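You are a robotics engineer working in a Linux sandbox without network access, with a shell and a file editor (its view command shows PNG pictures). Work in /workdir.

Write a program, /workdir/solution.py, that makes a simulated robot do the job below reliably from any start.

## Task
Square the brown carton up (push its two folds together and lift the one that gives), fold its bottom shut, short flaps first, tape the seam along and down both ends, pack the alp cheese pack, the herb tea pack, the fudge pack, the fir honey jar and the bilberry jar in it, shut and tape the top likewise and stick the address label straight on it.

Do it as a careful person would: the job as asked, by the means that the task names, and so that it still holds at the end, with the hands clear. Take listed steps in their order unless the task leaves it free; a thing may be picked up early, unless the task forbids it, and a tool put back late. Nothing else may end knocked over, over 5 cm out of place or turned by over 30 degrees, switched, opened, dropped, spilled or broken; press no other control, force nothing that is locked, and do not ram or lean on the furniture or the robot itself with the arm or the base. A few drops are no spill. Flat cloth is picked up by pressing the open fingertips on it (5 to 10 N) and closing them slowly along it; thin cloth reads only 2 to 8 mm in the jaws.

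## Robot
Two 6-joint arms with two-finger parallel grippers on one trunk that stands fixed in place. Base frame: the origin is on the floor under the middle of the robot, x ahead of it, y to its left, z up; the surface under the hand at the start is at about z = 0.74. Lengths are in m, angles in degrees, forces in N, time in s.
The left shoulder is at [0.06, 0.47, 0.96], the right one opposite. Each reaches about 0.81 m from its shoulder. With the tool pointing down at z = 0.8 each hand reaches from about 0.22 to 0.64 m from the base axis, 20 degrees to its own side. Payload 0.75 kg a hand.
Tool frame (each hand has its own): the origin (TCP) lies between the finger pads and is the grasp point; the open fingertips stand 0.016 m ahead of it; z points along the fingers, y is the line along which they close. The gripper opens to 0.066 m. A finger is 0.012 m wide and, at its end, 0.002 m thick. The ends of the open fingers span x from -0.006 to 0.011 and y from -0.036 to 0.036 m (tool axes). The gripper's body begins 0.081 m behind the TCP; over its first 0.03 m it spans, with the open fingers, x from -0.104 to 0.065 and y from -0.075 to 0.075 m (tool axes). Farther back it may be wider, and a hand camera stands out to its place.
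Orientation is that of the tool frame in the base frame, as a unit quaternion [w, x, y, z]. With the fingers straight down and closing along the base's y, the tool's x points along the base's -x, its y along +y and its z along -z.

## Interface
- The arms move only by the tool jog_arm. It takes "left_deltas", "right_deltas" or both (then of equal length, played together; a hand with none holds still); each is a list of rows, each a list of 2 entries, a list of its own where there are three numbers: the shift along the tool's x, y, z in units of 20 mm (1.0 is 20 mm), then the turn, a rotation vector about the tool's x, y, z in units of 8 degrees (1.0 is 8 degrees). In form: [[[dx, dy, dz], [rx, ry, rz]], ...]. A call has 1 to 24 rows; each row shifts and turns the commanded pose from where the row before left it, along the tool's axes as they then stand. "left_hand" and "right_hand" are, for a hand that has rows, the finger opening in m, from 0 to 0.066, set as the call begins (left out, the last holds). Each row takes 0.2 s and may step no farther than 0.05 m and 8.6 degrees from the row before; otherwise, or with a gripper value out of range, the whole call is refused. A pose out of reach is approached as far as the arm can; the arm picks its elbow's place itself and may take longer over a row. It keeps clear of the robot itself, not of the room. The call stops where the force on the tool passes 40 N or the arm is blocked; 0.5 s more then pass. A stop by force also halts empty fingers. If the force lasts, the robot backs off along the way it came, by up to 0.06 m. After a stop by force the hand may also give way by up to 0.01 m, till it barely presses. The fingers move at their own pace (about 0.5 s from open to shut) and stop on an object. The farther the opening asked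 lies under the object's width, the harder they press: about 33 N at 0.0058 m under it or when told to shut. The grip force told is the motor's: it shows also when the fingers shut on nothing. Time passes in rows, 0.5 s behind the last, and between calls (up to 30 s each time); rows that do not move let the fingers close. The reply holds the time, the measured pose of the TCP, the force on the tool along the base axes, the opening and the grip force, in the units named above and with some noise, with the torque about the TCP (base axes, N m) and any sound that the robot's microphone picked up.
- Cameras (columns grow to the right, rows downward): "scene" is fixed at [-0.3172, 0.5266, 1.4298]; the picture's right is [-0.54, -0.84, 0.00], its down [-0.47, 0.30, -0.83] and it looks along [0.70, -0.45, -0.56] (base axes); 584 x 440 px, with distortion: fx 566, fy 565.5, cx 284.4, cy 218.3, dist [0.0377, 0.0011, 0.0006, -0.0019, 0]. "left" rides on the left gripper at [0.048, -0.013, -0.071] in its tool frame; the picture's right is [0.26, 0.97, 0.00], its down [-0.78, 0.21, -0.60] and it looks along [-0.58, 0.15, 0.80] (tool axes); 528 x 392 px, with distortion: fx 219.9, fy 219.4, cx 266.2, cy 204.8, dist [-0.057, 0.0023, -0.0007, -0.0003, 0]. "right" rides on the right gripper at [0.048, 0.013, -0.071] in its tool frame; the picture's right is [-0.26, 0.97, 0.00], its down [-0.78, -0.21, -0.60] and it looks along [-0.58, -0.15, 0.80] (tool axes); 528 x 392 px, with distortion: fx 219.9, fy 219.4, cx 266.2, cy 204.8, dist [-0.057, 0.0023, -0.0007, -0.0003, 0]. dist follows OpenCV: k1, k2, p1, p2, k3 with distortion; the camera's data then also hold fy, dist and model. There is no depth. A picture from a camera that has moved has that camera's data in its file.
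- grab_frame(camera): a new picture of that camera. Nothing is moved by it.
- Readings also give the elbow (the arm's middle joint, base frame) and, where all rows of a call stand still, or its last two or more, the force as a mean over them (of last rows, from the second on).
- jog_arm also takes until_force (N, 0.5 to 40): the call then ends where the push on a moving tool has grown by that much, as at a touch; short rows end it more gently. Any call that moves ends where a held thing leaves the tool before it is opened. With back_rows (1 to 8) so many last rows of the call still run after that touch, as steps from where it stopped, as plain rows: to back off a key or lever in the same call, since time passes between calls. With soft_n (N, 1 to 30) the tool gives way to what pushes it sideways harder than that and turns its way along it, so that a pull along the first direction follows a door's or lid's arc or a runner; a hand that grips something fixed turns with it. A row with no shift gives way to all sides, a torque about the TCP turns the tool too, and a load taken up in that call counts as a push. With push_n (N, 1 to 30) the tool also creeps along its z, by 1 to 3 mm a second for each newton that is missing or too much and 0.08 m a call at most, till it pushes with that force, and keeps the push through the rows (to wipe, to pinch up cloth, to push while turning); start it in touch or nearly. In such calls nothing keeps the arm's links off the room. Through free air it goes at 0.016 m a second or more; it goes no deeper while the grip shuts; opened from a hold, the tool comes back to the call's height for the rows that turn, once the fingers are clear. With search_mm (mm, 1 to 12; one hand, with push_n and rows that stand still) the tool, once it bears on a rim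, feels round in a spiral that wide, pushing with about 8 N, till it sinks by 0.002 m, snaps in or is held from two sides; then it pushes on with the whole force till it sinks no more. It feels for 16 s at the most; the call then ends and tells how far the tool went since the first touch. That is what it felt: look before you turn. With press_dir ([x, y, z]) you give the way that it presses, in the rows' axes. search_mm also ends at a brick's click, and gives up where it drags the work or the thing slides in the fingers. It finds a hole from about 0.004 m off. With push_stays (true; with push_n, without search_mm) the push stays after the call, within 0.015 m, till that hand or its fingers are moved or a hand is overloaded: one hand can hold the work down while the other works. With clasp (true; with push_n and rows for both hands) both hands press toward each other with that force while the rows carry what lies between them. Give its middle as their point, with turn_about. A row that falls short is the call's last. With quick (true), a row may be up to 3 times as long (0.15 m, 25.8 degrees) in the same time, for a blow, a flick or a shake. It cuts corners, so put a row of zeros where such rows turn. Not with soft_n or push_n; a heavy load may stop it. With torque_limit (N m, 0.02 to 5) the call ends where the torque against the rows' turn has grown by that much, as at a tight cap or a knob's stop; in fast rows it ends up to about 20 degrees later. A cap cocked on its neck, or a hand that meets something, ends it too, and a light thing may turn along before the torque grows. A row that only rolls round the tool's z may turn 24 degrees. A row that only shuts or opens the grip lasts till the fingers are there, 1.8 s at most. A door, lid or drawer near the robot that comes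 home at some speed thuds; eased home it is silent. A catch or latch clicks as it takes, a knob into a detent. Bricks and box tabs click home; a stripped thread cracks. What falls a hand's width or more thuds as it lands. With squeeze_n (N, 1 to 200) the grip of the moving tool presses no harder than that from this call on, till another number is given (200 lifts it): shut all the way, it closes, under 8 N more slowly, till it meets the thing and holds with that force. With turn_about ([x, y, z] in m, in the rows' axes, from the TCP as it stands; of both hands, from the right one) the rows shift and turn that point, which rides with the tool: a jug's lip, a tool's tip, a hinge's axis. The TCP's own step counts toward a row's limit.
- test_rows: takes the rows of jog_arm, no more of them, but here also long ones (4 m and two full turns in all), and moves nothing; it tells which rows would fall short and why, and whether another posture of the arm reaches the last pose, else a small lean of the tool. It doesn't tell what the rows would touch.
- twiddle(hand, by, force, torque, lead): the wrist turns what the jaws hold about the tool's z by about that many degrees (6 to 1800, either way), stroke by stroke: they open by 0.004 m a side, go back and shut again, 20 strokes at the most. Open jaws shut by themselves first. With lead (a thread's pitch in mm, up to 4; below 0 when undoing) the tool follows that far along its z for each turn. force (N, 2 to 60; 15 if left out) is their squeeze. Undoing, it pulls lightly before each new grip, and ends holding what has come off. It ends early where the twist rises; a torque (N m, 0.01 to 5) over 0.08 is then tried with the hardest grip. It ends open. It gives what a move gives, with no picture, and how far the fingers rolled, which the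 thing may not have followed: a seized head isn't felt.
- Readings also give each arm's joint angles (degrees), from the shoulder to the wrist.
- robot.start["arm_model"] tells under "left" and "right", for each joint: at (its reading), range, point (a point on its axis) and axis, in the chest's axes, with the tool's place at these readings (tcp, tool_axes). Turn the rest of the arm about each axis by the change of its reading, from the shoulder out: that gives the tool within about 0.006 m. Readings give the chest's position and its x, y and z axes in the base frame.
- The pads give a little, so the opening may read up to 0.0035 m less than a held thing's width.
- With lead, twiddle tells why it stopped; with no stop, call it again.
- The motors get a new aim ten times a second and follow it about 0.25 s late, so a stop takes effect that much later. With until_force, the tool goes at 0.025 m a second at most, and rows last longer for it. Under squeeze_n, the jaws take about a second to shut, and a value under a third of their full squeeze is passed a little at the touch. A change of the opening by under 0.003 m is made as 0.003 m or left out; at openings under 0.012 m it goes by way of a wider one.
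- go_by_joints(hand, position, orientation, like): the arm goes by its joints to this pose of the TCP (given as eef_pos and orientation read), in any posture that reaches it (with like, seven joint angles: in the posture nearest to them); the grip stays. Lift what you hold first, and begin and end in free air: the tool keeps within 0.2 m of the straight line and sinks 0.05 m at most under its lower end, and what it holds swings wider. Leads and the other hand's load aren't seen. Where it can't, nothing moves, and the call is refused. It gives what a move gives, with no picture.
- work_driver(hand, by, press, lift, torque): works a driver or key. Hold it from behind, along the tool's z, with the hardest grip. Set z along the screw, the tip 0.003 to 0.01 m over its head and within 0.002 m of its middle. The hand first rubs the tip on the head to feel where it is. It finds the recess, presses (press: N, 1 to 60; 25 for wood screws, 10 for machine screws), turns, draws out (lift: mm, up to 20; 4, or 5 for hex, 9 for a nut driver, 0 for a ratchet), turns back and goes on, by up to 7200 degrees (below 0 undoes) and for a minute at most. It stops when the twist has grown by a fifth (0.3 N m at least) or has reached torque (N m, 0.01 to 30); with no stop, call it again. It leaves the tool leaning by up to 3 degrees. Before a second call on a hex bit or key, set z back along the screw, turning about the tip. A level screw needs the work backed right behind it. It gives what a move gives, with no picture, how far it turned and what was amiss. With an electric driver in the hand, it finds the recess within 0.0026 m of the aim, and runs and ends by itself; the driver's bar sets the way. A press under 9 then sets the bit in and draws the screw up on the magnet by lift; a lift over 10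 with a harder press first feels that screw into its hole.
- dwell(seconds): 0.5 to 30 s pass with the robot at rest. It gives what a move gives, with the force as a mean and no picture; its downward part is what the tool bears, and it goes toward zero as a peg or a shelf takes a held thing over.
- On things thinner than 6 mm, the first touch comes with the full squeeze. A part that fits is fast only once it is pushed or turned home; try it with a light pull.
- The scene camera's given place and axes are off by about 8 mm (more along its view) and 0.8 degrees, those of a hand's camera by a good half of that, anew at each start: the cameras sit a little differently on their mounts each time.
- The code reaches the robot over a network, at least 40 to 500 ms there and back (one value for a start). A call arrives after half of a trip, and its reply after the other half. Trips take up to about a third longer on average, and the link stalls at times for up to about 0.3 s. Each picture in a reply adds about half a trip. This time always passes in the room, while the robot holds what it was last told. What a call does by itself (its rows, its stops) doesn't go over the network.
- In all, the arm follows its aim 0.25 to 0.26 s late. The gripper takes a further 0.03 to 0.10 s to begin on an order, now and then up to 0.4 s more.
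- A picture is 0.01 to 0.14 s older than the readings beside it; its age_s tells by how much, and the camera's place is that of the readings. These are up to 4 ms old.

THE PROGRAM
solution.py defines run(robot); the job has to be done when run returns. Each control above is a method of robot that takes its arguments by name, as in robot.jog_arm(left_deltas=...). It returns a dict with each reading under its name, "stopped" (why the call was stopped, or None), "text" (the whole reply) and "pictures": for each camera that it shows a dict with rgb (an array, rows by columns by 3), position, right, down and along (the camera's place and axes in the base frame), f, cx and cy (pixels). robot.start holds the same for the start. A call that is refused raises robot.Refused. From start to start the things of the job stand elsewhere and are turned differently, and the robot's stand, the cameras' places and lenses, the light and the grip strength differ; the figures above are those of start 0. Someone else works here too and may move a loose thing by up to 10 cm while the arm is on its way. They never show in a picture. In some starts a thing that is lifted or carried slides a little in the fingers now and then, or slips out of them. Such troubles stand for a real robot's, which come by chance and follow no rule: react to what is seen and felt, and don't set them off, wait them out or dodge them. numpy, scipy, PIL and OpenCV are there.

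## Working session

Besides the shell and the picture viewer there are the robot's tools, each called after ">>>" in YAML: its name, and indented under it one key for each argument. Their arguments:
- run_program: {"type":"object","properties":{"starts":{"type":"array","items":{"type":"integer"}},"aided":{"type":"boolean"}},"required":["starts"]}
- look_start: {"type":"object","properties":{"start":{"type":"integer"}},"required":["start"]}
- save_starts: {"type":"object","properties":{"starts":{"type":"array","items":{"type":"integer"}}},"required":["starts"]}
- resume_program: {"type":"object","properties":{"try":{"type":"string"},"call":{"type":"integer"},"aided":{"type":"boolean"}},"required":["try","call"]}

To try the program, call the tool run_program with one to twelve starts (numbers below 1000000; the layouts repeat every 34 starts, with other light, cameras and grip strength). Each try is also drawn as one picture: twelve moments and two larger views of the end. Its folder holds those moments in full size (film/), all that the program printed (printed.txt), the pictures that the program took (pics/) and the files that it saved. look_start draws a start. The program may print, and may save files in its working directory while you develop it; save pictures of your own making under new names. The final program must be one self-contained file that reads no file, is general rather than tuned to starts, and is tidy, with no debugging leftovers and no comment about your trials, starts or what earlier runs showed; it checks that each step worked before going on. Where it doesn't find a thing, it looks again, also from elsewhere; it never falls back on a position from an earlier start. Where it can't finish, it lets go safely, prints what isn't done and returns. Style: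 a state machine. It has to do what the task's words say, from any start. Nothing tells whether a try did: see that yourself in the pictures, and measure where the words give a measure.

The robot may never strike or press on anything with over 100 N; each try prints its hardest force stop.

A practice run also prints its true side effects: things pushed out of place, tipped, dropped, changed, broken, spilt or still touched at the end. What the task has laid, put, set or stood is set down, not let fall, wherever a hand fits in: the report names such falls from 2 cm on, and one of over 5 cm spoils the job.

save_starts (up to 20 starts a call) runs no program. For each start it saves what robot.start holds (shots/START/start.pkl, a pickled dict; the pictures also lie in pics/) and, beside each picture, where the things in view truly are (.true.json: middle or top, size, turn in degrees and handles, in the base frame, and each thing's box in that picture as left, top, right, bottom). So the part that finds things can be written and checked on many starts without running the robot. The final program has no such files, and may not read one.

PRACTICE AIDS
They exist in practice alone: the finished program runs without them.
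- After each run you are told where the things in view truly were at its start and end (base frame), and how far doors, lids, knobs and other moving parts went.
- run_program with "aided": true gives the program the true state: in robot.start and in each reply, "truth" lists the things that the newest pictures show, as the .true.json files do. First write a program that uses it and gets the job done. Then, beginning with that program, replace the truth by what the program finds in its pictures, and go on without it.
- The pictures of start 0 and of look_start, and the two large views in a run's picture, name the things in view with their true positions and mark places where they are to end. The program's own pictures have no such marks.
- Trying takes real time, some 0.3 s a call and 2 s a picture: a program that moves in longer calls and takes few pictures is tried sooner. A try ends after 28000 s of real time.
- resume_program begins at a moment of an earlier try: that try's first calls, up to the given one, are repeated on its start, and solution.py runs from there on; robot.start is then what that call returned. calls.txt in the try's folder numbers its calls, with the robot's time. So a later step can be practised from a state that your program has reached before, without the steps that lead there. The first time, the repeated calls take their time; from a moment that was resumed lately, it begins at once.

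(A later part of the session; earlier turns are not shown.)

```bash
cd /workdir && cat src/p2_eye.py && cat src/p9_job.py
```

```text
# ---------------------------------------------------------------- seeing

# Colours as ranges of log(R/G), log(B/G) and log(G), each measured from the colour of the table.
COLOURS = {
    "table": ((-0.1, -0.1, -1.5), (0.11, 0.1, 0.8)),
    "card": ((0.3, -2.5, -1.6), (1.25, 0.05, 1.2)),
    "yellow": ((0.12, -3, -1.2), (0.6, -0.3, 1.5)),
    "red": ((0.52, -0.16, -2), (3, 0.5, 1)),
    "orange": ((0.53, -3, -2), (3, -0.17, 1)),
    "green": ((-1, -1, -1.5), (0.1, -0.08, 1)),
    "white": ((0.1, 0, 0.08), (0.42, 0.45, 2)),
}


class Camera:
    def __init__(self, name, arm=None):
        self.name, self.arm = name, arm
        self.correction = np.zeros(6)       # how it sits off its given place: a shift and a rotation vector
        self.table_colour = np.zeros(3)


def nudge(error):
    return pose(error[:3], rotation(error[3:]))


class View:
    """An undistorted picture, where it was taken from, and which parts of it the arms hide."""

    def __init__(self, camera, picture, arms, gaps):
        self.camera = camera
        self.focus = vec(picture["f"], picture.get("fy", picture["f"]))
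        self.centre = vec(picture["cx"], picture["cy"])
        matrix = np.eye(3)
        matrix[[0, 1], [0, 1]], matrix[:2, 2] = self.focus, self.centre
        self.rgb = cv2.undistort(np.ascontiguousarray(picture["rgb"]), matrix, vec(*picture.get("dist", [0] * 5)))
        self.mount = pose(picture["position"], Rotation.from_matrix(
            np.column_stack([picture["right"], picture["down"], picture["along"]])).as_matrix())
        if camera.arm:
            self.read = camera.arm.read
            self.mount = np.linalg.inv(camera.arm.tool(self.read)) @ self.mount
        hidden = cv2.dilate((self.rgb.max(2) == 0).astype(np.uint8), np.ones((3, 3)))
        for arm, gap in zip(arms, gaps):
            self.blank_out(hidden, arm, gap)
        self.open = (hidden == 0).astype(np.float32)
        self.brightness = np.log(self.rgb.sum(2) + 30.0).astype(np.float32)
        self.roughness = cv2.morphologyEx(cv2.GaussianBlur(self.brightness, (0, 0), 0.8), cv2.MORPH_GRADIENT, np.ones((3, 3)))
        self.maps = {}

    def blank_out(self, hidden, arm, gap):
        if arm is self.camera.arm:
            for side in (-1, 1):
                outline = [(a * width, side * (gap / 2 + y), z) for z, width, thick in FINGER_OUTLINE
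                           for a in (-1, 1) for y in (-0.003, thick)]
                local = within(self.mount, outline)
                local[:, 2] = np.maximum(local[:, 2], 0.004)
                cv2.fillConvexPoly(hidden, cv2.convexHull(self.pixels(local).astype(np.int32)), 1)
            return
        centres, radii = arm.balls(arm.read + arm.offsets, gap, NO_LOAD)
        for point, radius in zip(within(self.frame(), centres[0]), radii + 0.012):
            if point[2] > 0.03:
                size = self.focus[0] * radius * np.linalg.norm(point) / point[2] ** 2
                cv2.circle(hidden, self.pixels(point).astype(int).tolist(), int(min(size, 300)), 1, -1)

    def frame(self, offsets=None, correction=None):
        camera = self.camera
        placed = self.mount @ nudge(camera.correction if correction is None else correction)
        if camera.arm:
            return camera.arm.tool(self.read + (camera.arm.offsets if offsets is None else offsets)) @ placed
        return placed

    def pixels(self, local):
        return local[..., :2] / np.maximum(local[..., 2:], 1e-3) * self.focus + self.centre

    def rays(self, pixels):
        return np.column_stack([(pixels - self.centre) / self.focus, np.ones(len(pixels))])

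    @staticmethod
    def sample(image, pixels):
        return map_coordinates(image, [pixels[..., 1], pixels[..., 0]], order=1)

    def tones(self):
        logs = np.log(cv2.GaussianBlur(self.rgb.astype(np.float32), (0, 0), 0.7) + 4)
        red, green, blue = np.moveaxis(logs, 2, 0)
        return np.dstack([red - green, blue - green, green]) - self.camera.table_colour.astype(np.float32)

    def likeness(self, colour):
        """How well each pixel fits a named colour, from 0 to 1."""
        if colour == "anything" and colour not in self.maps:
            self.maps[colour] = cv2.morphologyEx(1 - self.likeness("table"), cv2.MORPH_CLOSE, np.ones((5, 5)))
        if colour not in self.maps:
            low, high = np.array(COLOURS[colour], np.float32)
            tones = self.tones()
            inside = np.minimum(tones - low, high - tones) / np.array([0.12, 0.12, 0.3], np.float32)
            self.maps[colour] = np.clip(inside.min(2) + 0.5, 0, 1)
        return self.maps[colour]

    def shows(self, local):
        """Whether points before the camera are in plain view."""
        return (self.sample(self.open, self.pixels(local)) > 0.9) & (local[..., 2] > 0.03)

    def seen(self, colour, points):
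        """The likeness at points in the room, and whether each of them is in plain view."""
        local = within(self.frame(), points)
        return self.sample(self.likeness(colour), self.pixels(local)), self.shows(local)


FINGER_OUTLINE = [(0.019, 0.011, 0.005), (-0.04, 0.032, 0.028), (-0.058, 0.034, 0.03)]


def balance(camera, views):
    """Learns the colour of the table in a camera's pictures, against which all other colours are judged."""
    camera.table_colour = np.zeros(3)
    tones = np.concatenate([view.tones()[view.open > 0][::7] for view in views if view.camera is camera])
    camera.table_colour = np.median(tones[(tones[:, 0] + tones[:, 1] < -0.28) & (tones[:, 2] > 3.7)], 0)


# A shape is an array of parallelograms, each given by a corner and the two sides that leave it.

def placed(frame, shape):
    moved = shape @ frame[:3, :3].T
    moved[:, 0] += frame[:3, 3]
    return moved


def plate(low, high):
    """A level rectangle at the height of high."""
    return np.array([[(low[0], low[1], high[2]), (high[0] - low[0], 0, 0), (0, high[1] - low[1], 0)]], float)


def cuboid(low, high):
    low, sides = vec(*low), np.diag(vec(*high) - low)
    return np.array([(low + far * sides[k], sides[k - 1], sides[k - 2]) for k in range(3) for far in (0, 1)])


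def disc(x, y, z, radius):
    rim = np.array([(x, y, z) + radius * 1.013 * heading(a) for a in np.arange(17) * 22.5])
    return np.array([(rim[k], rim[k + 1] - rim[k], rim[k + 9] - rim[k]) for k in range(8)])


def cylinder(radius, low, high):
    rim = np.array([radius * 1.013 * heading(a) + low * Z for a in np.arange(17) * 22.5])
    return np.concatenate([disc(0, 0, high, radius), [(a, b - a, (high - low) * Z) for a, b in zip(rim, rim[1:])]])


def first_hit(shape, rays):
    """The depth at which each ray from the origin first meets a shape."""
    corner, a, b = shape[:, 0], shape[:, 1], shape[:, 2]
    normal = np.cross(a, b)
    scale = (normal * normal).sum(1, keepdims=True)
    depth = (corner * normal).sum(1) / (rays @ normal.T + 1e-15)
    hit = depth > 0
    for dual in np.cross(b, normal) / scale, np.cross(normal, a) / scale:
        hit &= np.abs(depth * (rays @ dual.T) - (corner * dual).sum(1) - 0.5) <= 0.5
    return np.where(hit, depth, np.inf).min(1)


def rim_marks(shape, spacing):
    """Marks along the sides of all faces: the face, and the weights of its corner and sides for place and way."""
    faces, places, ways = [], [], []
    for face, sides in enumerate(np.linalg.norm(shape[:, 1:], axis=2)):
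        for k, far in itertools.product((0, 1), (0, 1)):
            count = int(sides[k] / spacing) + 1
            weights = np.ones((count, 3))
            weights[:, 1 + k], weights[:, 2 - k] = (np.arange(count) + 0.5) / count, far
            faces += [face] * count
            places.append(weights)
            ways += [np.eye(3)[1 + k]] * count
    return np.array(faces), np.vstack(places), np.array(ways)


def edges_in_sight(view, frame, shape, marks, hiders=(), creases=False):
    """The marks on a shape's outline (and creases): their numbers, their places before the camera, their
    outward normals in the picture, and which of them are on the outline."""
    faces, places, ways = marks
    shape = placed(np.linalg.inv(frame), shape)
    local = np.einsum("nk,nkj->nj", places, shape[faces])
    pixels = view.pixels(local)
    way = view.pixels(local + 0.001 * unit(np.einsum("nk,nkj->nj", ways, shape[faces]))) - pixels
    index = np.flatnonzero((local[:, 2] > 0.04)
                           & (np.linalg.norm(way, axis=1) > 0.0003 * view.focus[0] / np.abs(local[:, 2])))
    depth, pixels, normals = local[index, 2], pixels[index], unit(way[index])[:, ::-1] * (1, -1)
    ahead, behind = (np.isfinite(first_hit(shape, view.rays(pixels + k * normals))) for k in (0.7, -0.7))
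    normals[ahead] *= -1
    outline = ahead != behind
    keep = outline & np.isinf(first_hit(shape, view.rays(pixels + 3.5 * normals)))
    if creases:
        keep |= ahead & behind & (first_hit(shape, view.rays(pixels)) > depth - 0.008)
    if len(hiders):
        nearer = [first_hit(placed(np.linalg.inv(frame), hiders), view.rays(pixels + k * normals)) for k in (-3, 3)]
        keep &= np.minimum(*nearer) > depth
    return index[keep], local[index[keep]], normals[keep], outline[keep]


def outline_score(views, colour, shape, shifts):
    """For each of several shifts of a shape, how well the colour lies inside its outline and not outside."""
    score = 0
    for view in views:
        frame = view.frame()
        _, local, normals, _ = edges_in_sight(view, frame, shape, rim_marks(shape, 0.025))
        points, outward = carry(frame, local) + shifts[:, None], normals @ frame[:3, :2].T
        (inner, inner_clear), (outer, outer_clear) = (view.seen(colour, points + k * outward) for k in (-0.012, 0.012))
        score = score + ((1.3 * inner - outer - 0.3) * inner_clear * outer_clear).sum(1)
    return score


def face_score(view, shape, face):
    """How well a picture bears out a face of a shape: edges along its free sides speak for it, edges within it against."""
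    frame, marks = view.frame(), rim_marks(shape, 0.006)
    marks = [part[(marks[0] == face) & (marks[1][:, 2] > 0.3)] for part in marks]
    _, local, normals, _ = edges_in_sight(view, frame, shape, marks, creases=True)
    lines = view.pixels(local)[:, None] + np.arange(-3, 4)[:, None] * normals[:, None]
    levels = view.sample(view.brightness, lines)[(view.sample(view.open, lines) > 0.9).all(1)]
    sides = np.abs(levels[:, 2:] - levels[:, :-2]).max(1, initial=0)
    shape = placed(np.linalg.inv(frame), shape)
    local = vec(*itertools.product([1], np.linspace(0.05, 0.95, 12), np.linspace(0.25, 0.9, 5))) @ shape[face]
    pixels = view.pixels(local)
    shown = view.shows(local) & (first_hit(shape, view.rays(pixels)) > local[:, 2] - 0.008)
    inside = view.sample(view.roughness, pixels[shown])
    return np.minimum(sides / 0.2, 1).sum() - 0.55 * len(sides) - 0.35 * np.minimum(inside / 0.2, 1).sum()


def find_edges(view, frame, shape, marks, colour, reach, hiders, creases):
    """Pairs the marks in view with edges in a picture.

    Returns their numbers, their normals, how far out each one's edge lies, the trust in that, and which are outline.
    """
    index, local, normals, outline = edges_in_sight(view, frame, shape, marks, hiders, creases)
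    keep = view.sample(view.open, view.pixels(local)) > 0.9
    index, depth, pixels, normals, outline = (a[keep] for a in (index, local[:, 2], view.pixels(local), normals, outline))
    if not len(index):
        return index, normals, np.zeros(0), np.zeros(0), outline
    span = int(np.clip(reach * view.focus[0] / np.median(depth), 3, 45))
    steps = np.arange(-span - 3, span + 4)
    lines = pixels[:, None] + steps[:, None] * normals[:, None]
    like, clear = view.sample(view.likeness(colour), lines), view.sample(view.open, lines) > 0.9
    rgb = np.stack([view.sample(view.rgb[..., k].astype(np.float32), lines) for k in range(3)], -1) + 10
    slope = np.linalg.norm(rgb[:, 2:] - rgb[:, :-2], axis=2) / np.linalg.norm(rgb[:, 1:-1], axis=2)
    inner, outer = (like[:, :-6] + like[:, 1:-5]) / 2, (like[:, 5:-1] + like[:, 6:]) / 2
    strength = np.minimum(slope[:, 2:-2] / 0.15, 1)
    trust = np.maximum(outline[:, None] * (inner - outer) * np.sqrt(strength), creases * 0.6 * strength * inner * outer)
    trust *= clear[:, :-6] & clear[:, 6:] & (slope[:, 2:-2] >= np.maximum(slope[:, 1:-3], slope[:, 3:-1]))
    best = np.argmax(trust * (1 - 0.5 * (steps[3:-3] / span) ** 2) * (1 + slope[:, 2:-2]), 1)
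    rows = np.arange(len(index))
    before, peak, after = (slope[rows, best + k] for k in (1, 2, 3))
    offsets = steps[best + 3] + np.clip(0.5 * (after - before) / (2 * peak - before - after + 1e-6), -0.5, 0.5)
    return index, normals, offsets, np.where(trust[rows, best] > 0.25, trust[rows, best], 0), outline


@dataclass
class Fit:
    values: np.ndarray
    spread: np.ndarray      # the standard deviation of each value
    support: float          # the share of the outline in view that lies on an edge
    marks: int              # how many marks of the outline are in view


SLACK = vec(0.002, 0.002, 0.002, 0.35, 0.35, 0.35)


def fit(views, model, colour, start, spread, reach=0.03, spacing=0.008, hiders=(), creases=False, place=None):
    """Finds the values for which the shape model(values) best matches the edges in some views.

    start and spread are what is known beforehand, and reach is how far off the shape may be at first.
    place(view, values) gives the cameras' poses where those are sought too. Each view may also slip a little.
    """
    values, spread = vec(*start), vec(*spread)
    slips = np.zeros((len(views), 6))
    marks = faces, places, _ = rim_marks(model(values), spacing)
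    for span in np.r_[np.geomspace(reach, 0.003, 3 + int(reach / 0.008)), 0.003]:
        trials = values + np.vstack([np.zeros(len(values)), np.diag(spread * 0.01)])
        shapes = np.array([model(trial) for trial in trials])
        stiffness, pull = np.eye(len(values)), (start - values) / spread
        found, outline_marks, updates = 0, 0, []
        for view, slip in zip(views, slips):
            frames = np.array([place(view, trial) for trial in trials] if place else [view.frame()]) @ nudge(slip)
            index, normals, offsets, trust, outline = find_edges(view, frames[0], shapes[0], marks, colour, span,
                                                                 hiders, creases and span < 0.012)
            points = np.einsum("nk,tnkj->tnj", places[index], shapes[:, faces[index]])
            local = (points - frames[:, None, :3, 3]) @ frames[:, :3, :3]
            local = np.concatenate([local, [within(nudge(step), local[0]) for step in np.diag(SLACK * 0.01)]])
            pixels = view.pixels(local)
            slopes = ((pixels[1:] - pixels[0]) * normals).sum(2) / 0.01
            tolerance = np.maximum(0.4 * span * view.focus[0] / local[0, :, 2], 0.8)
            weights = trust / (1 + (offsets / tolerance) ** 2) ** 2 / (2 * tolerance ** 2)
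            normal, right = (slopes * weights) @ slopes.T, (slopes * weights) @ offsets
            own = np.linalg.inv(normal[-6:, -6:] + np.eye(6))
            coupling, own_pull = normal[:-6, -6:], right[-6:] - slip / SLACK
            stiffness += normal[:-6, :-6] - coupling @ own @ coupling.T
            pull += right[:-6] - coupling @ own @ own_pull
            updates.append((own, coupling, own_pull))
            found += (outline & (trust > 0) & (np.abs(offsets) < 2)).sum()
            outline_marks += outline.sum()
        step = np.linalg.solve(stiffness, pull)
        values = values + step * spread
        slips += [own @ (own_pull - step @ coupling) * SLACK for own, coupling, own_pull in updates]
    return Fit(values, np.sqrt(np.diag(np.linalg.inv(stiffness))) * spread, found / (outline_marks + 10), outline_marks)


CELL = 0.005
GRID = np.stack(np.meshgrid(np.arange(0.05, 0.86, CELL), np.arange(-0.8, 0.8, CELL), 0, indexing="ij"), -1)[:, :, 0]
EVERYWHERE = np.ones(GRID.shape[:2], bool)


def plan_view(views, colour, height, region=EVERYWHERE):
    """The likeness to a colour over cells of a level grid, as all views that see each cell agree on it."""
    points = GRID[region] + height * Z
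    total, count = 0, 0
    for view in views:
        like, clear = view.seen(colour, points)
        weight = clear * unit(points - view.frame()[:3, 3])[:, 2] ** 4
        total, count = total + weight * like, count + weight
    plan = np.zeros(region.shape, np.float32)
    plan[region] = total / (count + 0.02)
    return plan


def spot(views, colour, outline, shape, yaws, border, region=EVERYWHERE):
    """Where a shape's footprint best covers a colour with none of it around: x, y, yaw and a score up to 1."""
    corners = shape[:, None, 0] + vec((0, 0), (1, 0), (1, 1), (0, 1)) @ shape[:, 1:]
    size = int((np.linalg.norm(corners[..., :2], axis=-1).max() + border) / CELL) + 1
    cells = cv2.dilate(np.uint8(region), np.ones((2 * size + 1,) * 2)) > 0
    tinted, solid = (plan_view(views, name, TABLE + shape[:, 0, 2].max(), cells) for name in (colour, outline))
    like = np.minimum(cv2.dilate(tinted, np.ones((5, 5))), solid)
    best = np.zeros(4)
    for yaw in yaws:
        inside = np.zeros((2 * size + 1,) * 2, np.uint8)
        for face in (corners @ spin(Z, yaw).T)[..., 1::-1] / CELL + size:
            cv2.fillConvexPoly(inside, np.round(face).astype(np.int32), 1)
        around = cv2.dilate(inside, np.ones((3, 3)), iterations=int(border / CELL)) - inside
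        kernel = (inside / inside.sum() - around / around.sum()).astype(np.float32)
        score = cv2.filter2D(like, -1, kernel, borderType=cv2.BORDER_CONSTANT) * region
        cell = np.unravel_index(score.argmax(), score.shape)
        if score[cell] > best[3]:
            best = vec(*GRID[cell][:2], yaw, score[cell])
    return best


def on_table(x, y, yaw):
    return pose((x, y, TABLE), spin(Z, yaw))



# ---------------------------------------------------------------- the state machine

# Each state is a method, which may name the state to go on with. Otherwise the next one in this table follows.
STATES = {
    "survey": "find the things on the table",
    "gather": "bring the goods within easy reach",
    "make_room": "make room for squaring",
    "square": "square the carton up",
    "true_up": "make its walls stay square",
    "stand_up": "stand it on end",
    "fold_short_flaps": "fold the short flaps",
    "fold_long_flaps": "fold the long flaps",
    "place_for_taping": "place the carton for taping",
    "fetch_gun": "take up the tape gun",
    "tape": "tape the seam",
    "return_gun": "put the tape gun back",
    "check_tape": "check the tape",
    "turn_over": "turn the carton over",
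    "align": "place it for packing",
    "splay": "open its top",
    "pick": "take up the goods",
    "put": "pack the goods",
    "peel_label": "peel the label off",
    "stick_label": "stick the label on",
    "press_label": "press the label down",
    "tidy_gun": "leave the tape gun where it belongs",
    "rest": "take the hands clear",
}
# After trouble a state is tried again, but after these the carton has to be sought first.
RECOVERIES = {"square": "make_room", "stand_up": "find_fallen", "turn_over": "find_turned",
              "fold_short_flaps": "bring_back", "fold_long_flaps": "bring_back"}
TRIES = 4
SLIPS = 20                  # so many things may slip out of the hands before that counts against the tries


class Job(Label):
    def __init__(self, robot):
        super().__init__(robot)
        self.state = self.task = "survey"
        self.failures, self.slips = Counter(), 0

    def step(self):
        """Runs one state. After trouble the hands withdraw, and the robot looks afresh and tries again."""
        order = [*STATES, "done"]
        stage = self.state, self.upright, self.packed
        self.task, self.attempt = self.state if self.state in STATES else self.task, self.failures[stage]
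        try:
            self.state = getattr(self, self.state)() or order[order.index(self.state) + 1]
        except (Trouble, self.robot.Refused) as trouble:
            print(f"While trying to {STATES[self.task]}: {trouble}.")
            say('TROUBLE', [(f.name, f.lineno) for f in traceback.extract_tb(trouble.__traceback__)][1:4])
            slipped = self.withdraw()
            self.slips += slipped
            self.failures[stage] += not slipped or self.slips > SLIPS
            if self.failures[stage] >= TRIES:
                self.state = "give_up"
            else:
                self.state = getattr(trouble, "then", None) or RECOVERIES.get(self.state, self.state)

    def withdraw(self):
        """Lets go of all that the hands aren't meant to hold and backs them off. Tells whether a load has left them."""
        body, loads = self.body, sum(len(arm.load) for arm in self.arms)
        with suppress(Trouble, self.robot.Refused):
            body.move({arm: arm.where for arm in self.arms}, rows=2, rest=3, push=dict.fromkeys(self.arms, 0 * Z))
        if self.taken and not self.holds_thing():
            self.lose_thing()
        if self.held is not None and not self.holds_gun():
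            self.lose_gun()
        for arm in self.arms:
            if not len(arm.load) and arm.gap <= 0.02 and body.opening(arm) > 0.0005:
                with suppress(Trouble, self.robot.Refused):
                    body.grip(arm, min(body.opening(arm) + 0.015, OPEN))
        goals = {arm: self.way_out(arm) for arm in self.arms}
        for arms in self.arms, [self.left], [self.right]:
            with suppress(Trouble, self.robot.Refused):
                body.move({arm: goals[arm] for arm in arms}, step=0.012)
        return sum(len(arm.load) for arm in self.arms) < loads

    def way_out(self, arm):
        """A pose a little back and up for a hand that is close to something."""
        close = arm.clearance(arm.aim, self.blocks())[0] < 0.05
        poses = [shifted(arm.target, up * Z) @ pose(-back * Z) for back, up in ((0.04, 0.04), (0, 0.05), (0.04, 0))]
        return next((hand for hand in poses if close and arm.joints(hand)[1] > -2), arm.target)

    def rest(self):
        self.travel({arm: RESTING for arm in self.arms}, {arm: OPEN for arm in self.arms if not len(arm.load)})

    def give_up(self):
        """Puts down what the hands hold, takes them clear and tells what is left."""
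        for needed, action in ((self.taken, self.put_aside), (self.held is not None, self.return_gun),
                               (self.pinch, self.return_label), (True, self.rest)):
            if needed:
                with suppress(Trouble, self.robot.Refused):
                    action()
        end = "top" if self.upright else "bottom"
        print(f"Giving up at the carton's {end}, with {self.packed} of {len(self.goods)} goods packed. "
              f"Not done: {STATES[self.task]}, and all that follows it.")
        return "done"


def run(robot):
    job = Job(robot)
    while job.state != "done":
        job.step()
```

```bash
cd /workdir && cat src/p1_arm.py
```

```text
# ---------------------------------------------------------------- the arms

UPPER_ARM, FOREARM, HAND, ELBOW_BEND = 0.30594, 0.3, 0.2, 11.31
WRIST_REACH = 0.601
# The wrist stays bent to one side, because rows can't pass through its straight position.
JOINT_LOW = vec(-168, -98, 8, -168, 10, -168)
JOINT_HIGH = vec(168, 66, 172, 168, 121, 168)
JOINT_LEVER = np.radians(vec(0.5, 0.5, 0.4, 0.2, 0.2, 0.12))
JOINT_FRICTION = vec(0.1, 0.95, 0.48, 0.15, 0.15, 0.1)
JOINT_STIFFNESS = vec(160, 170, 150, 70, 45, 6)
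FINGERTIP = 0.016
OPEN = 0.066
DOWN = axes_from(-Z, Y)
FINGER_RINGS = vec(0.001, 0.011, 0.023, 0.038, 0.055, 0.075)
TIP_BALLS = 12
HAND_BALLS = np.array([(0, y, -0.092, 0.02) for y in (-0.058, -0.03, 0, 0.03, 0.058)]
                      + [(0.05, y, -0.086, 0.017) for y in (-0.012, 0.012)]
                      + [(-0.082, 0, -0.12, 0.03), (-0.04, 0, -0.125, 0.026)]
                      + [(0, 0, z, 0.036) for z in (-0.128, -0.165, -0.2)])
NO_LOAD = np.zeros((0, 4))
ROBOT_BLOCKS = [Block.spanning((-0.3, -0.64, 0.6), (0.18, 0.64, 0.83)),
                Block.spanning((-0.26, -0.06, 0.8), (-0.14, 0.06, 1.8))]


def at_tip(point, axes):
    """The tool pose with the fingertips at a point."""
    return pose(point - FINGERTIP * axes[:, 2], axes)


def leaning(degrees, toward):
    """Tool axes, pointing down but for a lean toward an azimuth, the jaws closing in the plane of the lean."""
    return spin(Z, toward + 90) @ spin(X, degrees) @ DOWN


def rolled(frame):
    """The same grip with the two fingers swapped."""
    return frame @ pose(axes=spin(Z, 180))


class Arm:
    """One arm: its kinematics, its shape and what it was last told."""

    def __init__(self, name):
        self.name = name
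        self.mirror = -1 if name == "left" else 1
        self.shoulder = vec(0.06, -0.47 * self.mirror, 0.96)
        self.offsets = np.zeros(6)      # true joint angles less their readings
        self.read = np.zeros(6)         # the joint angles that the motors report
        self.aim = np.zeros(6)          # the true joint angles wanted
        self.sent = np.zeros(6)         # the command that is to bring them about
        self.drift = np.zeros(6)        # the way that each joint last moved
        self.push = np.zeros(3)         # the force that the hand is to exert
        self.push_point = FINGERTIP * Z
        self.gap = OPEN
        self.shunned = []               # joint angles at which the robot would not go on
        self.hold()

    def hold(self, frame=pose(axes=DOWN), balls=NO_LOAD, weight=0.0, max_tilt=120):
        """Notes what the hand holds: its frame in the tool's, balls round it, its weight and how far its z may tip."""
        self.load = np.c_[carry(frame, balls[:, :3]), balls[:, 3]]
        self.weight, self.upward, self.max_tilt = weight, frame[:3, 2], max_tilt

    def chain(self, q):
        """The elbow, the wrist, and the axes of the base, the forearm and the tool."""
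        base = spin(Z, self.mirror * q[..., 0])
        elbow = self.shoulder + UPPER_ARM * (base @ spin(Y, q[..., 1] + ELBOW_BEND))[..., 2]
        fore = base @ spin(Y, q[..., 1] + q[..., 2])
        tool = fore @ spin(Z, self.mirror * q[..., 3]) @ spin(Y, q[..., 4]) @ spin(Z, self.mirror * q[..., 5])
        return elbow, elbow + FOREARM * fore[..., 2], base, fore, tool

    def tool(self, q):
        _, wrist, _, _, axes = self.chain(q)
        return pose(wrist + HAND * axes[..., 2], axes)

    def joints(self, frames):
        """Joint angles for tool poses, and how far inside its range the arm stays (degrees or mm)."""
        frames = np.asarray(frames)
        span = frames[..., :3, 3] - HAND * frames[..., :3, 2] - self.shoulder
        reach = np.linalg.norm(span, axis=-1)
        fold = np.degrees(np.arccos(np.clip(
            (reach ** 2 - UPPER_ARM ** 2 - FOREARM ** 2) / (2 * UPPER_ARM * FOREARM), -1, 1)))
        upper = np.degrees(np.arccos(span[..., 2] / reach)
                           - np.arctan2(FOREARM * sin(fold), UPPER_ARM + FOREARM * cos(fold)))
        m = np.swapaxes(spin(Z, azimuth(span)) @ spin(Y, upper + fold), -1, -2) @ frames[..., :3, :3]
        q = np.stack([self.mirror * azimuth(span), upper - ELBOW_BEND, fold + ELBOW_BEND,
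                      self.mirror * azimuth(m[..., :, 2]), np.degrees(np.arccos(np.clip(m[..., 2, 2], -1, 1))),
                      self.mirror * np.degrees(np.arctan2(m[..., 2, 1], -m[..., 2, 0]))], -1)
        return q, np.minimum(np.minimum(q - JOINT_LOW, JOINT_HIGH - q).min(-1), 1000 * (WRIST_REACH - reach))

    def drawn_in(self, frame):
        """A tool pose, shifted toward the shoulder as far as is needed to bring it well within reach."""
        span = frame[:3, 3] - HAND * frame[:3, 2] - self.shoulder
        return shifted(frame, -unit(span) * max(np.linalg.norm(span) + 0.012 - WRIST_REACH, 0))

    def give(self, q, force):
        """How far the joints yield when the hand exerts a force."""
        elbow, wrist, base, fore, tool = self.chain(q)
        point = wrist + tool @ (HAND * Z + self.push_point)
        axes = [self.mirror * Z, base[:, 1], base[:, 1], self.mirror * fore[:, 2],
                (fore @ spin(Z, self.mirror * q[3]))[:, 1], self.mirror * tool[:, 2]]
        pivots = np.array([self.shoulder, self.shoulder, elbow, wrist, wrist, wrist])
        return np.degrees(np.cross(axes, point - pivots) @ force / JOINT_STIFFNESS)

    def hand_balls(self, gap, load):
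        """Balls (x, y, z, radius) that fill the hand and its load, in the tool frame, fingertips first."""
        radius = np.minimum(0.001 + 0.195 * FINGER_RINGS, 0.012)
        width = np.minimum(0.006 + 0.39 * FINGER_RINGS, 0.03) - radius
        fingers = [(a * w, b * (gap / 2 + r), FINGERTIP - d, r)
                   for d, r, w in zip(FINGER_RINGS, radius, width) for a in (-1, 1) for b in (-1, 1)]
        return np.vstack([fingers, HAND_BALLS, load])

    def balls(self, q, gap=None, load=None):
        """Centres and radii of balls that fill the arm, for each row of joint angles. The upper arm's come last."""
        hand = self.hand_balls(self.gap if gap is None else gap, self.load if load is None else load)
        elbow, wrist, _, _, tool = self.chain(np.atleast_2d(q))
        centres = [wrist[:, None] + (hand[:, :3] + HAND * Z) @ np.swapaxes(tool, 1, 2),
                   wrist[:, None] + vec(0.15, 0.3, 0.45, 0.6, 0.8)[:, None] * (elbow - wrist)[:, None],
                   elbow[:, None] + vec(0, 0.25, 0.5, 0.75, 1)[:, None] * (self.shoulder - elbow)[:, None],
                   np.broadcast_to(self.shoulder - 0.08 * Z, (len(tool), 1, 3))]
        return np.concatenate(centres, 1), np.r_[hand[:, 3], [0.038] * 5, 0.055, 0.045, 0.045, 0.045, 0.08, 0.1]

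    def apart(self, q, other, gap=None):
        """The room left to the balls of the other arm, for each row of joint angles."""
        centres, radii = self.balls(q, gap)
        distances = np.linalg.norm(centres[:, :, None] - other[0][:, None], axis=-1)
        return (distances - radii[:, None] - other[1]).min((1, 2)) - 0.008

    def rooms(self, q, blocks, other=None, gap=None, touching=False):
        """The room between the arm and each obstacle, for each row of joint angles.

        other holds the balls of the other arm. With touching, the fingertips and the load don't count.
        """
        centres, radii = self.balls(q, gap)
        moving = np.arange(len(radii) - 6)
        if touching:
            moving = np.r_[TIP_BALLS:len(moving) - 5 - len(self.load), moving[-5:]]
        points, sizes = centres[:, moving], radii[moving]
        room = [(block.distance(points) - sizes).min(1) for block in blocks + ROBOT_BLOCKS]
        room.append((points[..., 2] - TABLE - sizes).min(1))
        own = np.linalg.norm(points[:, :-5, None] - centres[:, None, -5:], axis=-1)
        room.append((own - sizes[:-5, None] - radii[-5:]).min((1, 2)))
        if other is not None:
            room.append(self.apart(q, other, gap))
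        return np.array(room)

    def clearance(self, *arguments):
        return self.rooms(*arguments).min(0)

    @property
    def where(self):
        """The tool's pose as measured."""
        return self.tool(self.read + self.offsets)

    @property
    def target(self):
        return self.tool(self.aim)

    @property
    def tip(self):
        return carry(self.where, FINGERTIP * Z)


def joint_line(points, spacing):
    """Evenly spaced joint angles along a chain of joint angles, both ends included."""
    points = np.array(points)
    along = np.r_[0, np.cumsum(np.linalg.norm(np.diff(points, axis=0) * JOINT_LEVER, axis=1) + 1e-9)]
    marks = np.linspace(0, along[-1], int(along[-1] / spacing) + 2)
    return np.column_stack([np.interp(marks, along, joint) for joint in points.T])


def find_route(arm, goal, blocks, other, gap):
    """A chain of joint angles from the arm's aim to a goal that keeps clear of everything, or None."""
    ends = np.array([arm.aim, goal])
    end_rooms = arm.rooms(ends, blocks, other, gap)[:, None] - 0.003
    rng = np.random.default_rng(0)

    def clear(a, b):
        line = joint_line([a, b], 0.015)
        from_ends = np.linalg.norm((line[:, None] - ends) * JOINT_LEVER, axis=-1)
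        wanted = np.minimum((end_rooms + 0.12 * from_ends).min(2), 0.022)
        return (np.all(arm.tool(line)[:, 2, :3] @ arm.upward > cos(arm.max_tilt))
                and np.all(arm.rooms(line, blocks, other, gap) > wanted))

    def length(chain):
        return np.linalg.norm(np.diff(chain, axis=0) * JOINT_LEVER, axis=1).sum()

    def shortened(chain):
        for _ in range(60):
            marks = joint_line(chain, 0.03)
            i, j = np.sort(rng.choice(len(marks), 2, replace=False))
            along = np.array([length(chain[:k + 1]) for k in range(len(chain))]) / length(chain) * (len(marks) - 1)
            shorter = np.vstack([chain[along < i], marks[[i, j]], chain[along > j + 1e-6]])
            if length(shorter) < length(chain) - 0.01 and clear(marks[i], marks[j]):
                chain = shorter
        return chain

    if clear(*ends):
        return ends
    trees = [[ends[:1]], [ends[1:]]]
    for k in range(1200):
        grown, opposite = trees[k % 2], trees[1 - k % 2]
        if k < 12:
            sample = arm.joints(shifted(arm.tool(ends[k % 2]), 0.04 * (1 + k // 2) * Z))[0]
        else:
            sample = ends[0] + rng.uniform(-0.2, 1.2, 6) * (ends[1] - ends[0]) + rng.normal(0, 30, 6)
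        sample = np.clip(sample, JOINT_LOW + (3, 3, 22, 3, 3, 3), JOINT_HIGH - 3)
        branch = min(grown, key=lambda chain: length([chain[-1], sample]))
        node = branch[-1] + (sample - branch[-1]) * min(1, rng.uniform(0.04, 0.3) / length([branch[-1], sample]))
        if not clear(branch[-1], node):
            continue
        grown.append(np.vstack([branch, node]))
        for meeting in sorted(opposite, key=lambda chain: length([chain[-1], node]))[:2]:
            if clear(node, meeting[-1]):
                chain = np.vstack([grown[-1], meeting[::-1]])
                return shortened(chain[::-1] if k % 2 else chain)
    return None


class Body:
    """Moves the two arms and keeps their readings."""

    def __init__(self, robot):
        self.robot = robot
        self.left, self.right = self.arms = Arm("left"), Arm("right")
        self.sounds = []
        self.note(robot.start)
        for arm in self.arms:
            self.adopt(arm)

    def other(self, arm):
        return self.right if arm is self.left else self.left

    def note(self, reply):
        self.reply = reply
        if reply.get("heard"):
            self.sounds.append(str(reply["heard"]))
        for arm in self.arms:
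            w, x, y, z = reply[arm.name + "_orientation"]
            frame = pose(reply[arm.name + "_eef_pos"], Rotation.from_quat([x, y, z, w]).as_matrix())
            arm.read = arm.joints(frame)[0]

    @staticmethod
    def adopt(arm):
        """Takes the measured pose as the commanded one, as the robot does after a stop."""
        arm.sent, arm.aim = arm.read.copy(), arm.read + arm.offsets
        arm.drift, arm.push = np.zeros(6), np.zeros(3)

    def opening(self, arm):
        return self.reply[arm.name + "_finger_gap"]

    def force(self, arm):
        return vec(*self.reply[arm.name + "_contact_force"])

    def play(self, tracks, rest=1, push=None, gaps=None, **options):
        """Follows rows of joint angles, leading the soft joints by their friction and by the push wanted."""
        count = len(next(iter(tracks.values())))
        states = {}
        for arm, track in tracks.items():
            force = vec(*(push or {}).get(arm, arm.push))
            aim, drift, rows = arm.aim, arm.drift, [np.r_[arm.sent, arm.aim, arm.drift, arm.push]]
            for k, q in enumerate(track, 1):
                now = arm.push + (force - arm.push) * k / count
                drift, aim = np.clip(drift + (q - aim) / 0.15, -1, 1), q
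                rows.append(np.r_[q - arm.offsets + JOINT_FRICTION * drift + arm.give(q, now + arm.weight * Z), q, drift, now])
            states[arm] = np.array(rows)
        parts = np.ones(count)
        for arm, rows in states.items():
            frames = arm.tool(rows[:, :6])
            parts = np.maximum.reduce([parts, np.linalg.norm(np.diff(frames[:, :3, 3], axis=0), axis=1) / 0.042,
                                       np.linalg.norm(turn_between(frames[:-1], frames[1:]), axis=1) / 7.8])
        marks = np.r_[0, np.concatenate([k + np.arange(1, n + 1) / n for k, n in enumerate(np.ceil(parts))]),
                      [count] * rest]
        for arm, rows in states.items():
            states[arm] = np.column_stack([np.interp(marks, np.arange(count + 1), column) for column in rows.T])
        for arm, gap in (gaps or {}).items():
            options[arm.name + "_hand"] = arm.gap = float(gap)
        for first in range(0, len(marks) - 1, 24):
            self.send({arm: rows[first:first + 25] for arm, rows in states.items()}, options)

    def send(self, states, options):
        deltas = {}
        for arm, rows in states.items():
            frames = arm.tool(rows[:, :6])
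            shifts = np.einsum("nij,ni->nj", frames[:-1, :3, :3], np.diff(frames[:, :3, 3], axis=0))
            turns = turn_between(frames[:-1], frames[1:])
            deltas[arm.name + "_deltas"] = np.stack([shifts / 0.02, turns / 8], 1).tolist()
            arm.sent, arm.aim, arm.drift, arm.push = np.split(rows[-1], [6, 12, 18])
        self.note(self.robot.jog_arm(**deltas, **options))
        short = any("out of reach" in key for key in self.reply)
        if short or self.reply["stopped"]:
            for arm in states:
                self.adopt(arm)
                arm.shunned += [arm.aim] if short else []
            raise Trouble("a pose was out of reach" if short else f"the arm stopped: {self.reply['stopped']}")

    def move(self, ways, step=0.025, turn=6.0, rows=1, **options):
        """Goes in straight lines through one or more tool poses for each arm, the arms in step."""
        ways = {arm: np.concatenate([[arm.target], np.reshape(way, (-1, 4, 4))]) for arm, way in ways.items()}
        counts = rows
        for way in ways.values():
            counts = np.maximum(counts, np.maximum(np.linalg.norm(np.diff(way[:, :3, 3], axis=0), axis=1) / step,
                                                   np.linalg.norm(turn_between(way[:-1], way[1:]), axis=1) / turn))
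        counts = np.ceil(counts - 1e-6)
        tracks = {}
        for arm, way in ways.items():
            frames = np.concatenate([between(a, b, np.arange(1, n + 1) / n) for a, b, n in zip(way, way[1:], counts)])
            tracks[arm], margins = arm.joints(frames)
            jumps = np.abs(np.diff(np.vstack([arm.aim, tracks[arm]]), axis=0))
            if margins.min() < min(-3, arm.joints(way[0])[1] - 1) or jumps.max() > 60:
                raise Trouble(f"the {arm.name} arm can't follow its way")
        self.play(tracks, **options)

    def stay(self, *arms, **options):
        self.move({arm: arm.target for arm in arms}, **options)

    def grip(self, arm, gap, **options):
        self.stay(arm, gaps={arm: gap}, rest=4, **options)

    def feel(self, directions, limit, stride=0.004):
        """Moves hands on till each meets something, and leaves them just touching. Tells how far each went."""
        def resistance(arm):
            return (1500 * (arm.target - arm.where)[:3, 3] - self.force(arm)) @ directions[arm]

        starts = {arm: arm.target for arm in directions}
        idle = {arm: np.clip(resistance(arm), 0, 7) for arm in directions}
        for _ in range(int(limit / stride) + 3):
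            free = [arm for arm in directions if resistance(arm) < idle[arm] + 12]
            if not free:
                break
            self.move({arm: shifted(arm.target, stride * directions[arm]) for arm in free})
        else:
            raise Trouble("a hand did not meet what it felt for")
        gone = {arm: ((arm.where - starts[arm])[:3, 3] @ way) * way for arm, way in directions.items()}
        self.move({arm: shifted(starts[arm], gone[arm]) for arm in directions}, rest=0)
        return gone

    def settle(self, *arms):
        """In free air, learns how far each arm sags under its command, to make up for it from now on."""
        for arm in arms:
            arm.sent = arm.sent + 0.7 * np.clip(arm.read + arm.offsets - arm.aim, -3, 3)

    def trim(self, *arms, tolerance=0.0015):
        """In free air, moves the hands on till they are measured where they were told to go."""
        for _ in range(2):
            goals = {arm: arm.target for arm in arms if np.linalg.norm(
                carry(arm.where, arm.push_point) - carry(arm.target, arm.push_point)) > tolerance}
            for arm in goals:
                error = np.clip(arm.read + arm.offsets - arm.aim, -4, 4)
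                arm.aim, arm.sent = arm.aim + error, arm.sent + error
            if goals:
                self.move(goals, rest=1)

    def travel(self, goals, blocks, gaps=None):
        """Takes the arms to tool poses (or joint angles) by routes that keep clear of the blocks and each other."""
        goals = {arm: goal if goal.ndim == 1 else arm.joints(goal)[0] for arm, goal in goals.items()}
        gaps = gaps or {}
        if any(arm.joints(arm.tool(q))[1] < -3 or q[2] < 16 for arm, q in goals.items()):
            raise Trouble("a goal is out of reach")
        for order in itertools.permutations(goals):
            routes, standing = {}, {arm: arm.aim for arm in self.arms}
            for arm in order:
                other = self.other(arm)
                route = find_route(arm, goals[arm], blocks, other.balls(standing[other]), gaps.get(arm))
                if route is None:
                    break
                routes[arm], standing[arm] = route, goals[arm]
            else:
                break
        else:
            raise Trouble("no clear route")
        lines = {arm: joint_line(route, 0.035) for arm, route in routes.items()}
        count = max(map(len, lines.values()))
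        even = {arm: line[np.minimum(np.arange(count), len(line) - 1)] for arm, line in lines.items()}
        together = len(even) == 1 or self.left.apart(even[self.left], self.right.balls(even[self.right])).min() > 0.025
        for batch in [even] if together else [{arm: line} for arm, line in lines.items()]:
            self.play({arm: line[1:] for arm, line in batch.items()}, rest=2,
                      push={arm: np.zeros(3) for arm in batch}, gaps={arm: gaps[arm] for arm in batch if arm in gaps})
            self.settle(*batch)
```

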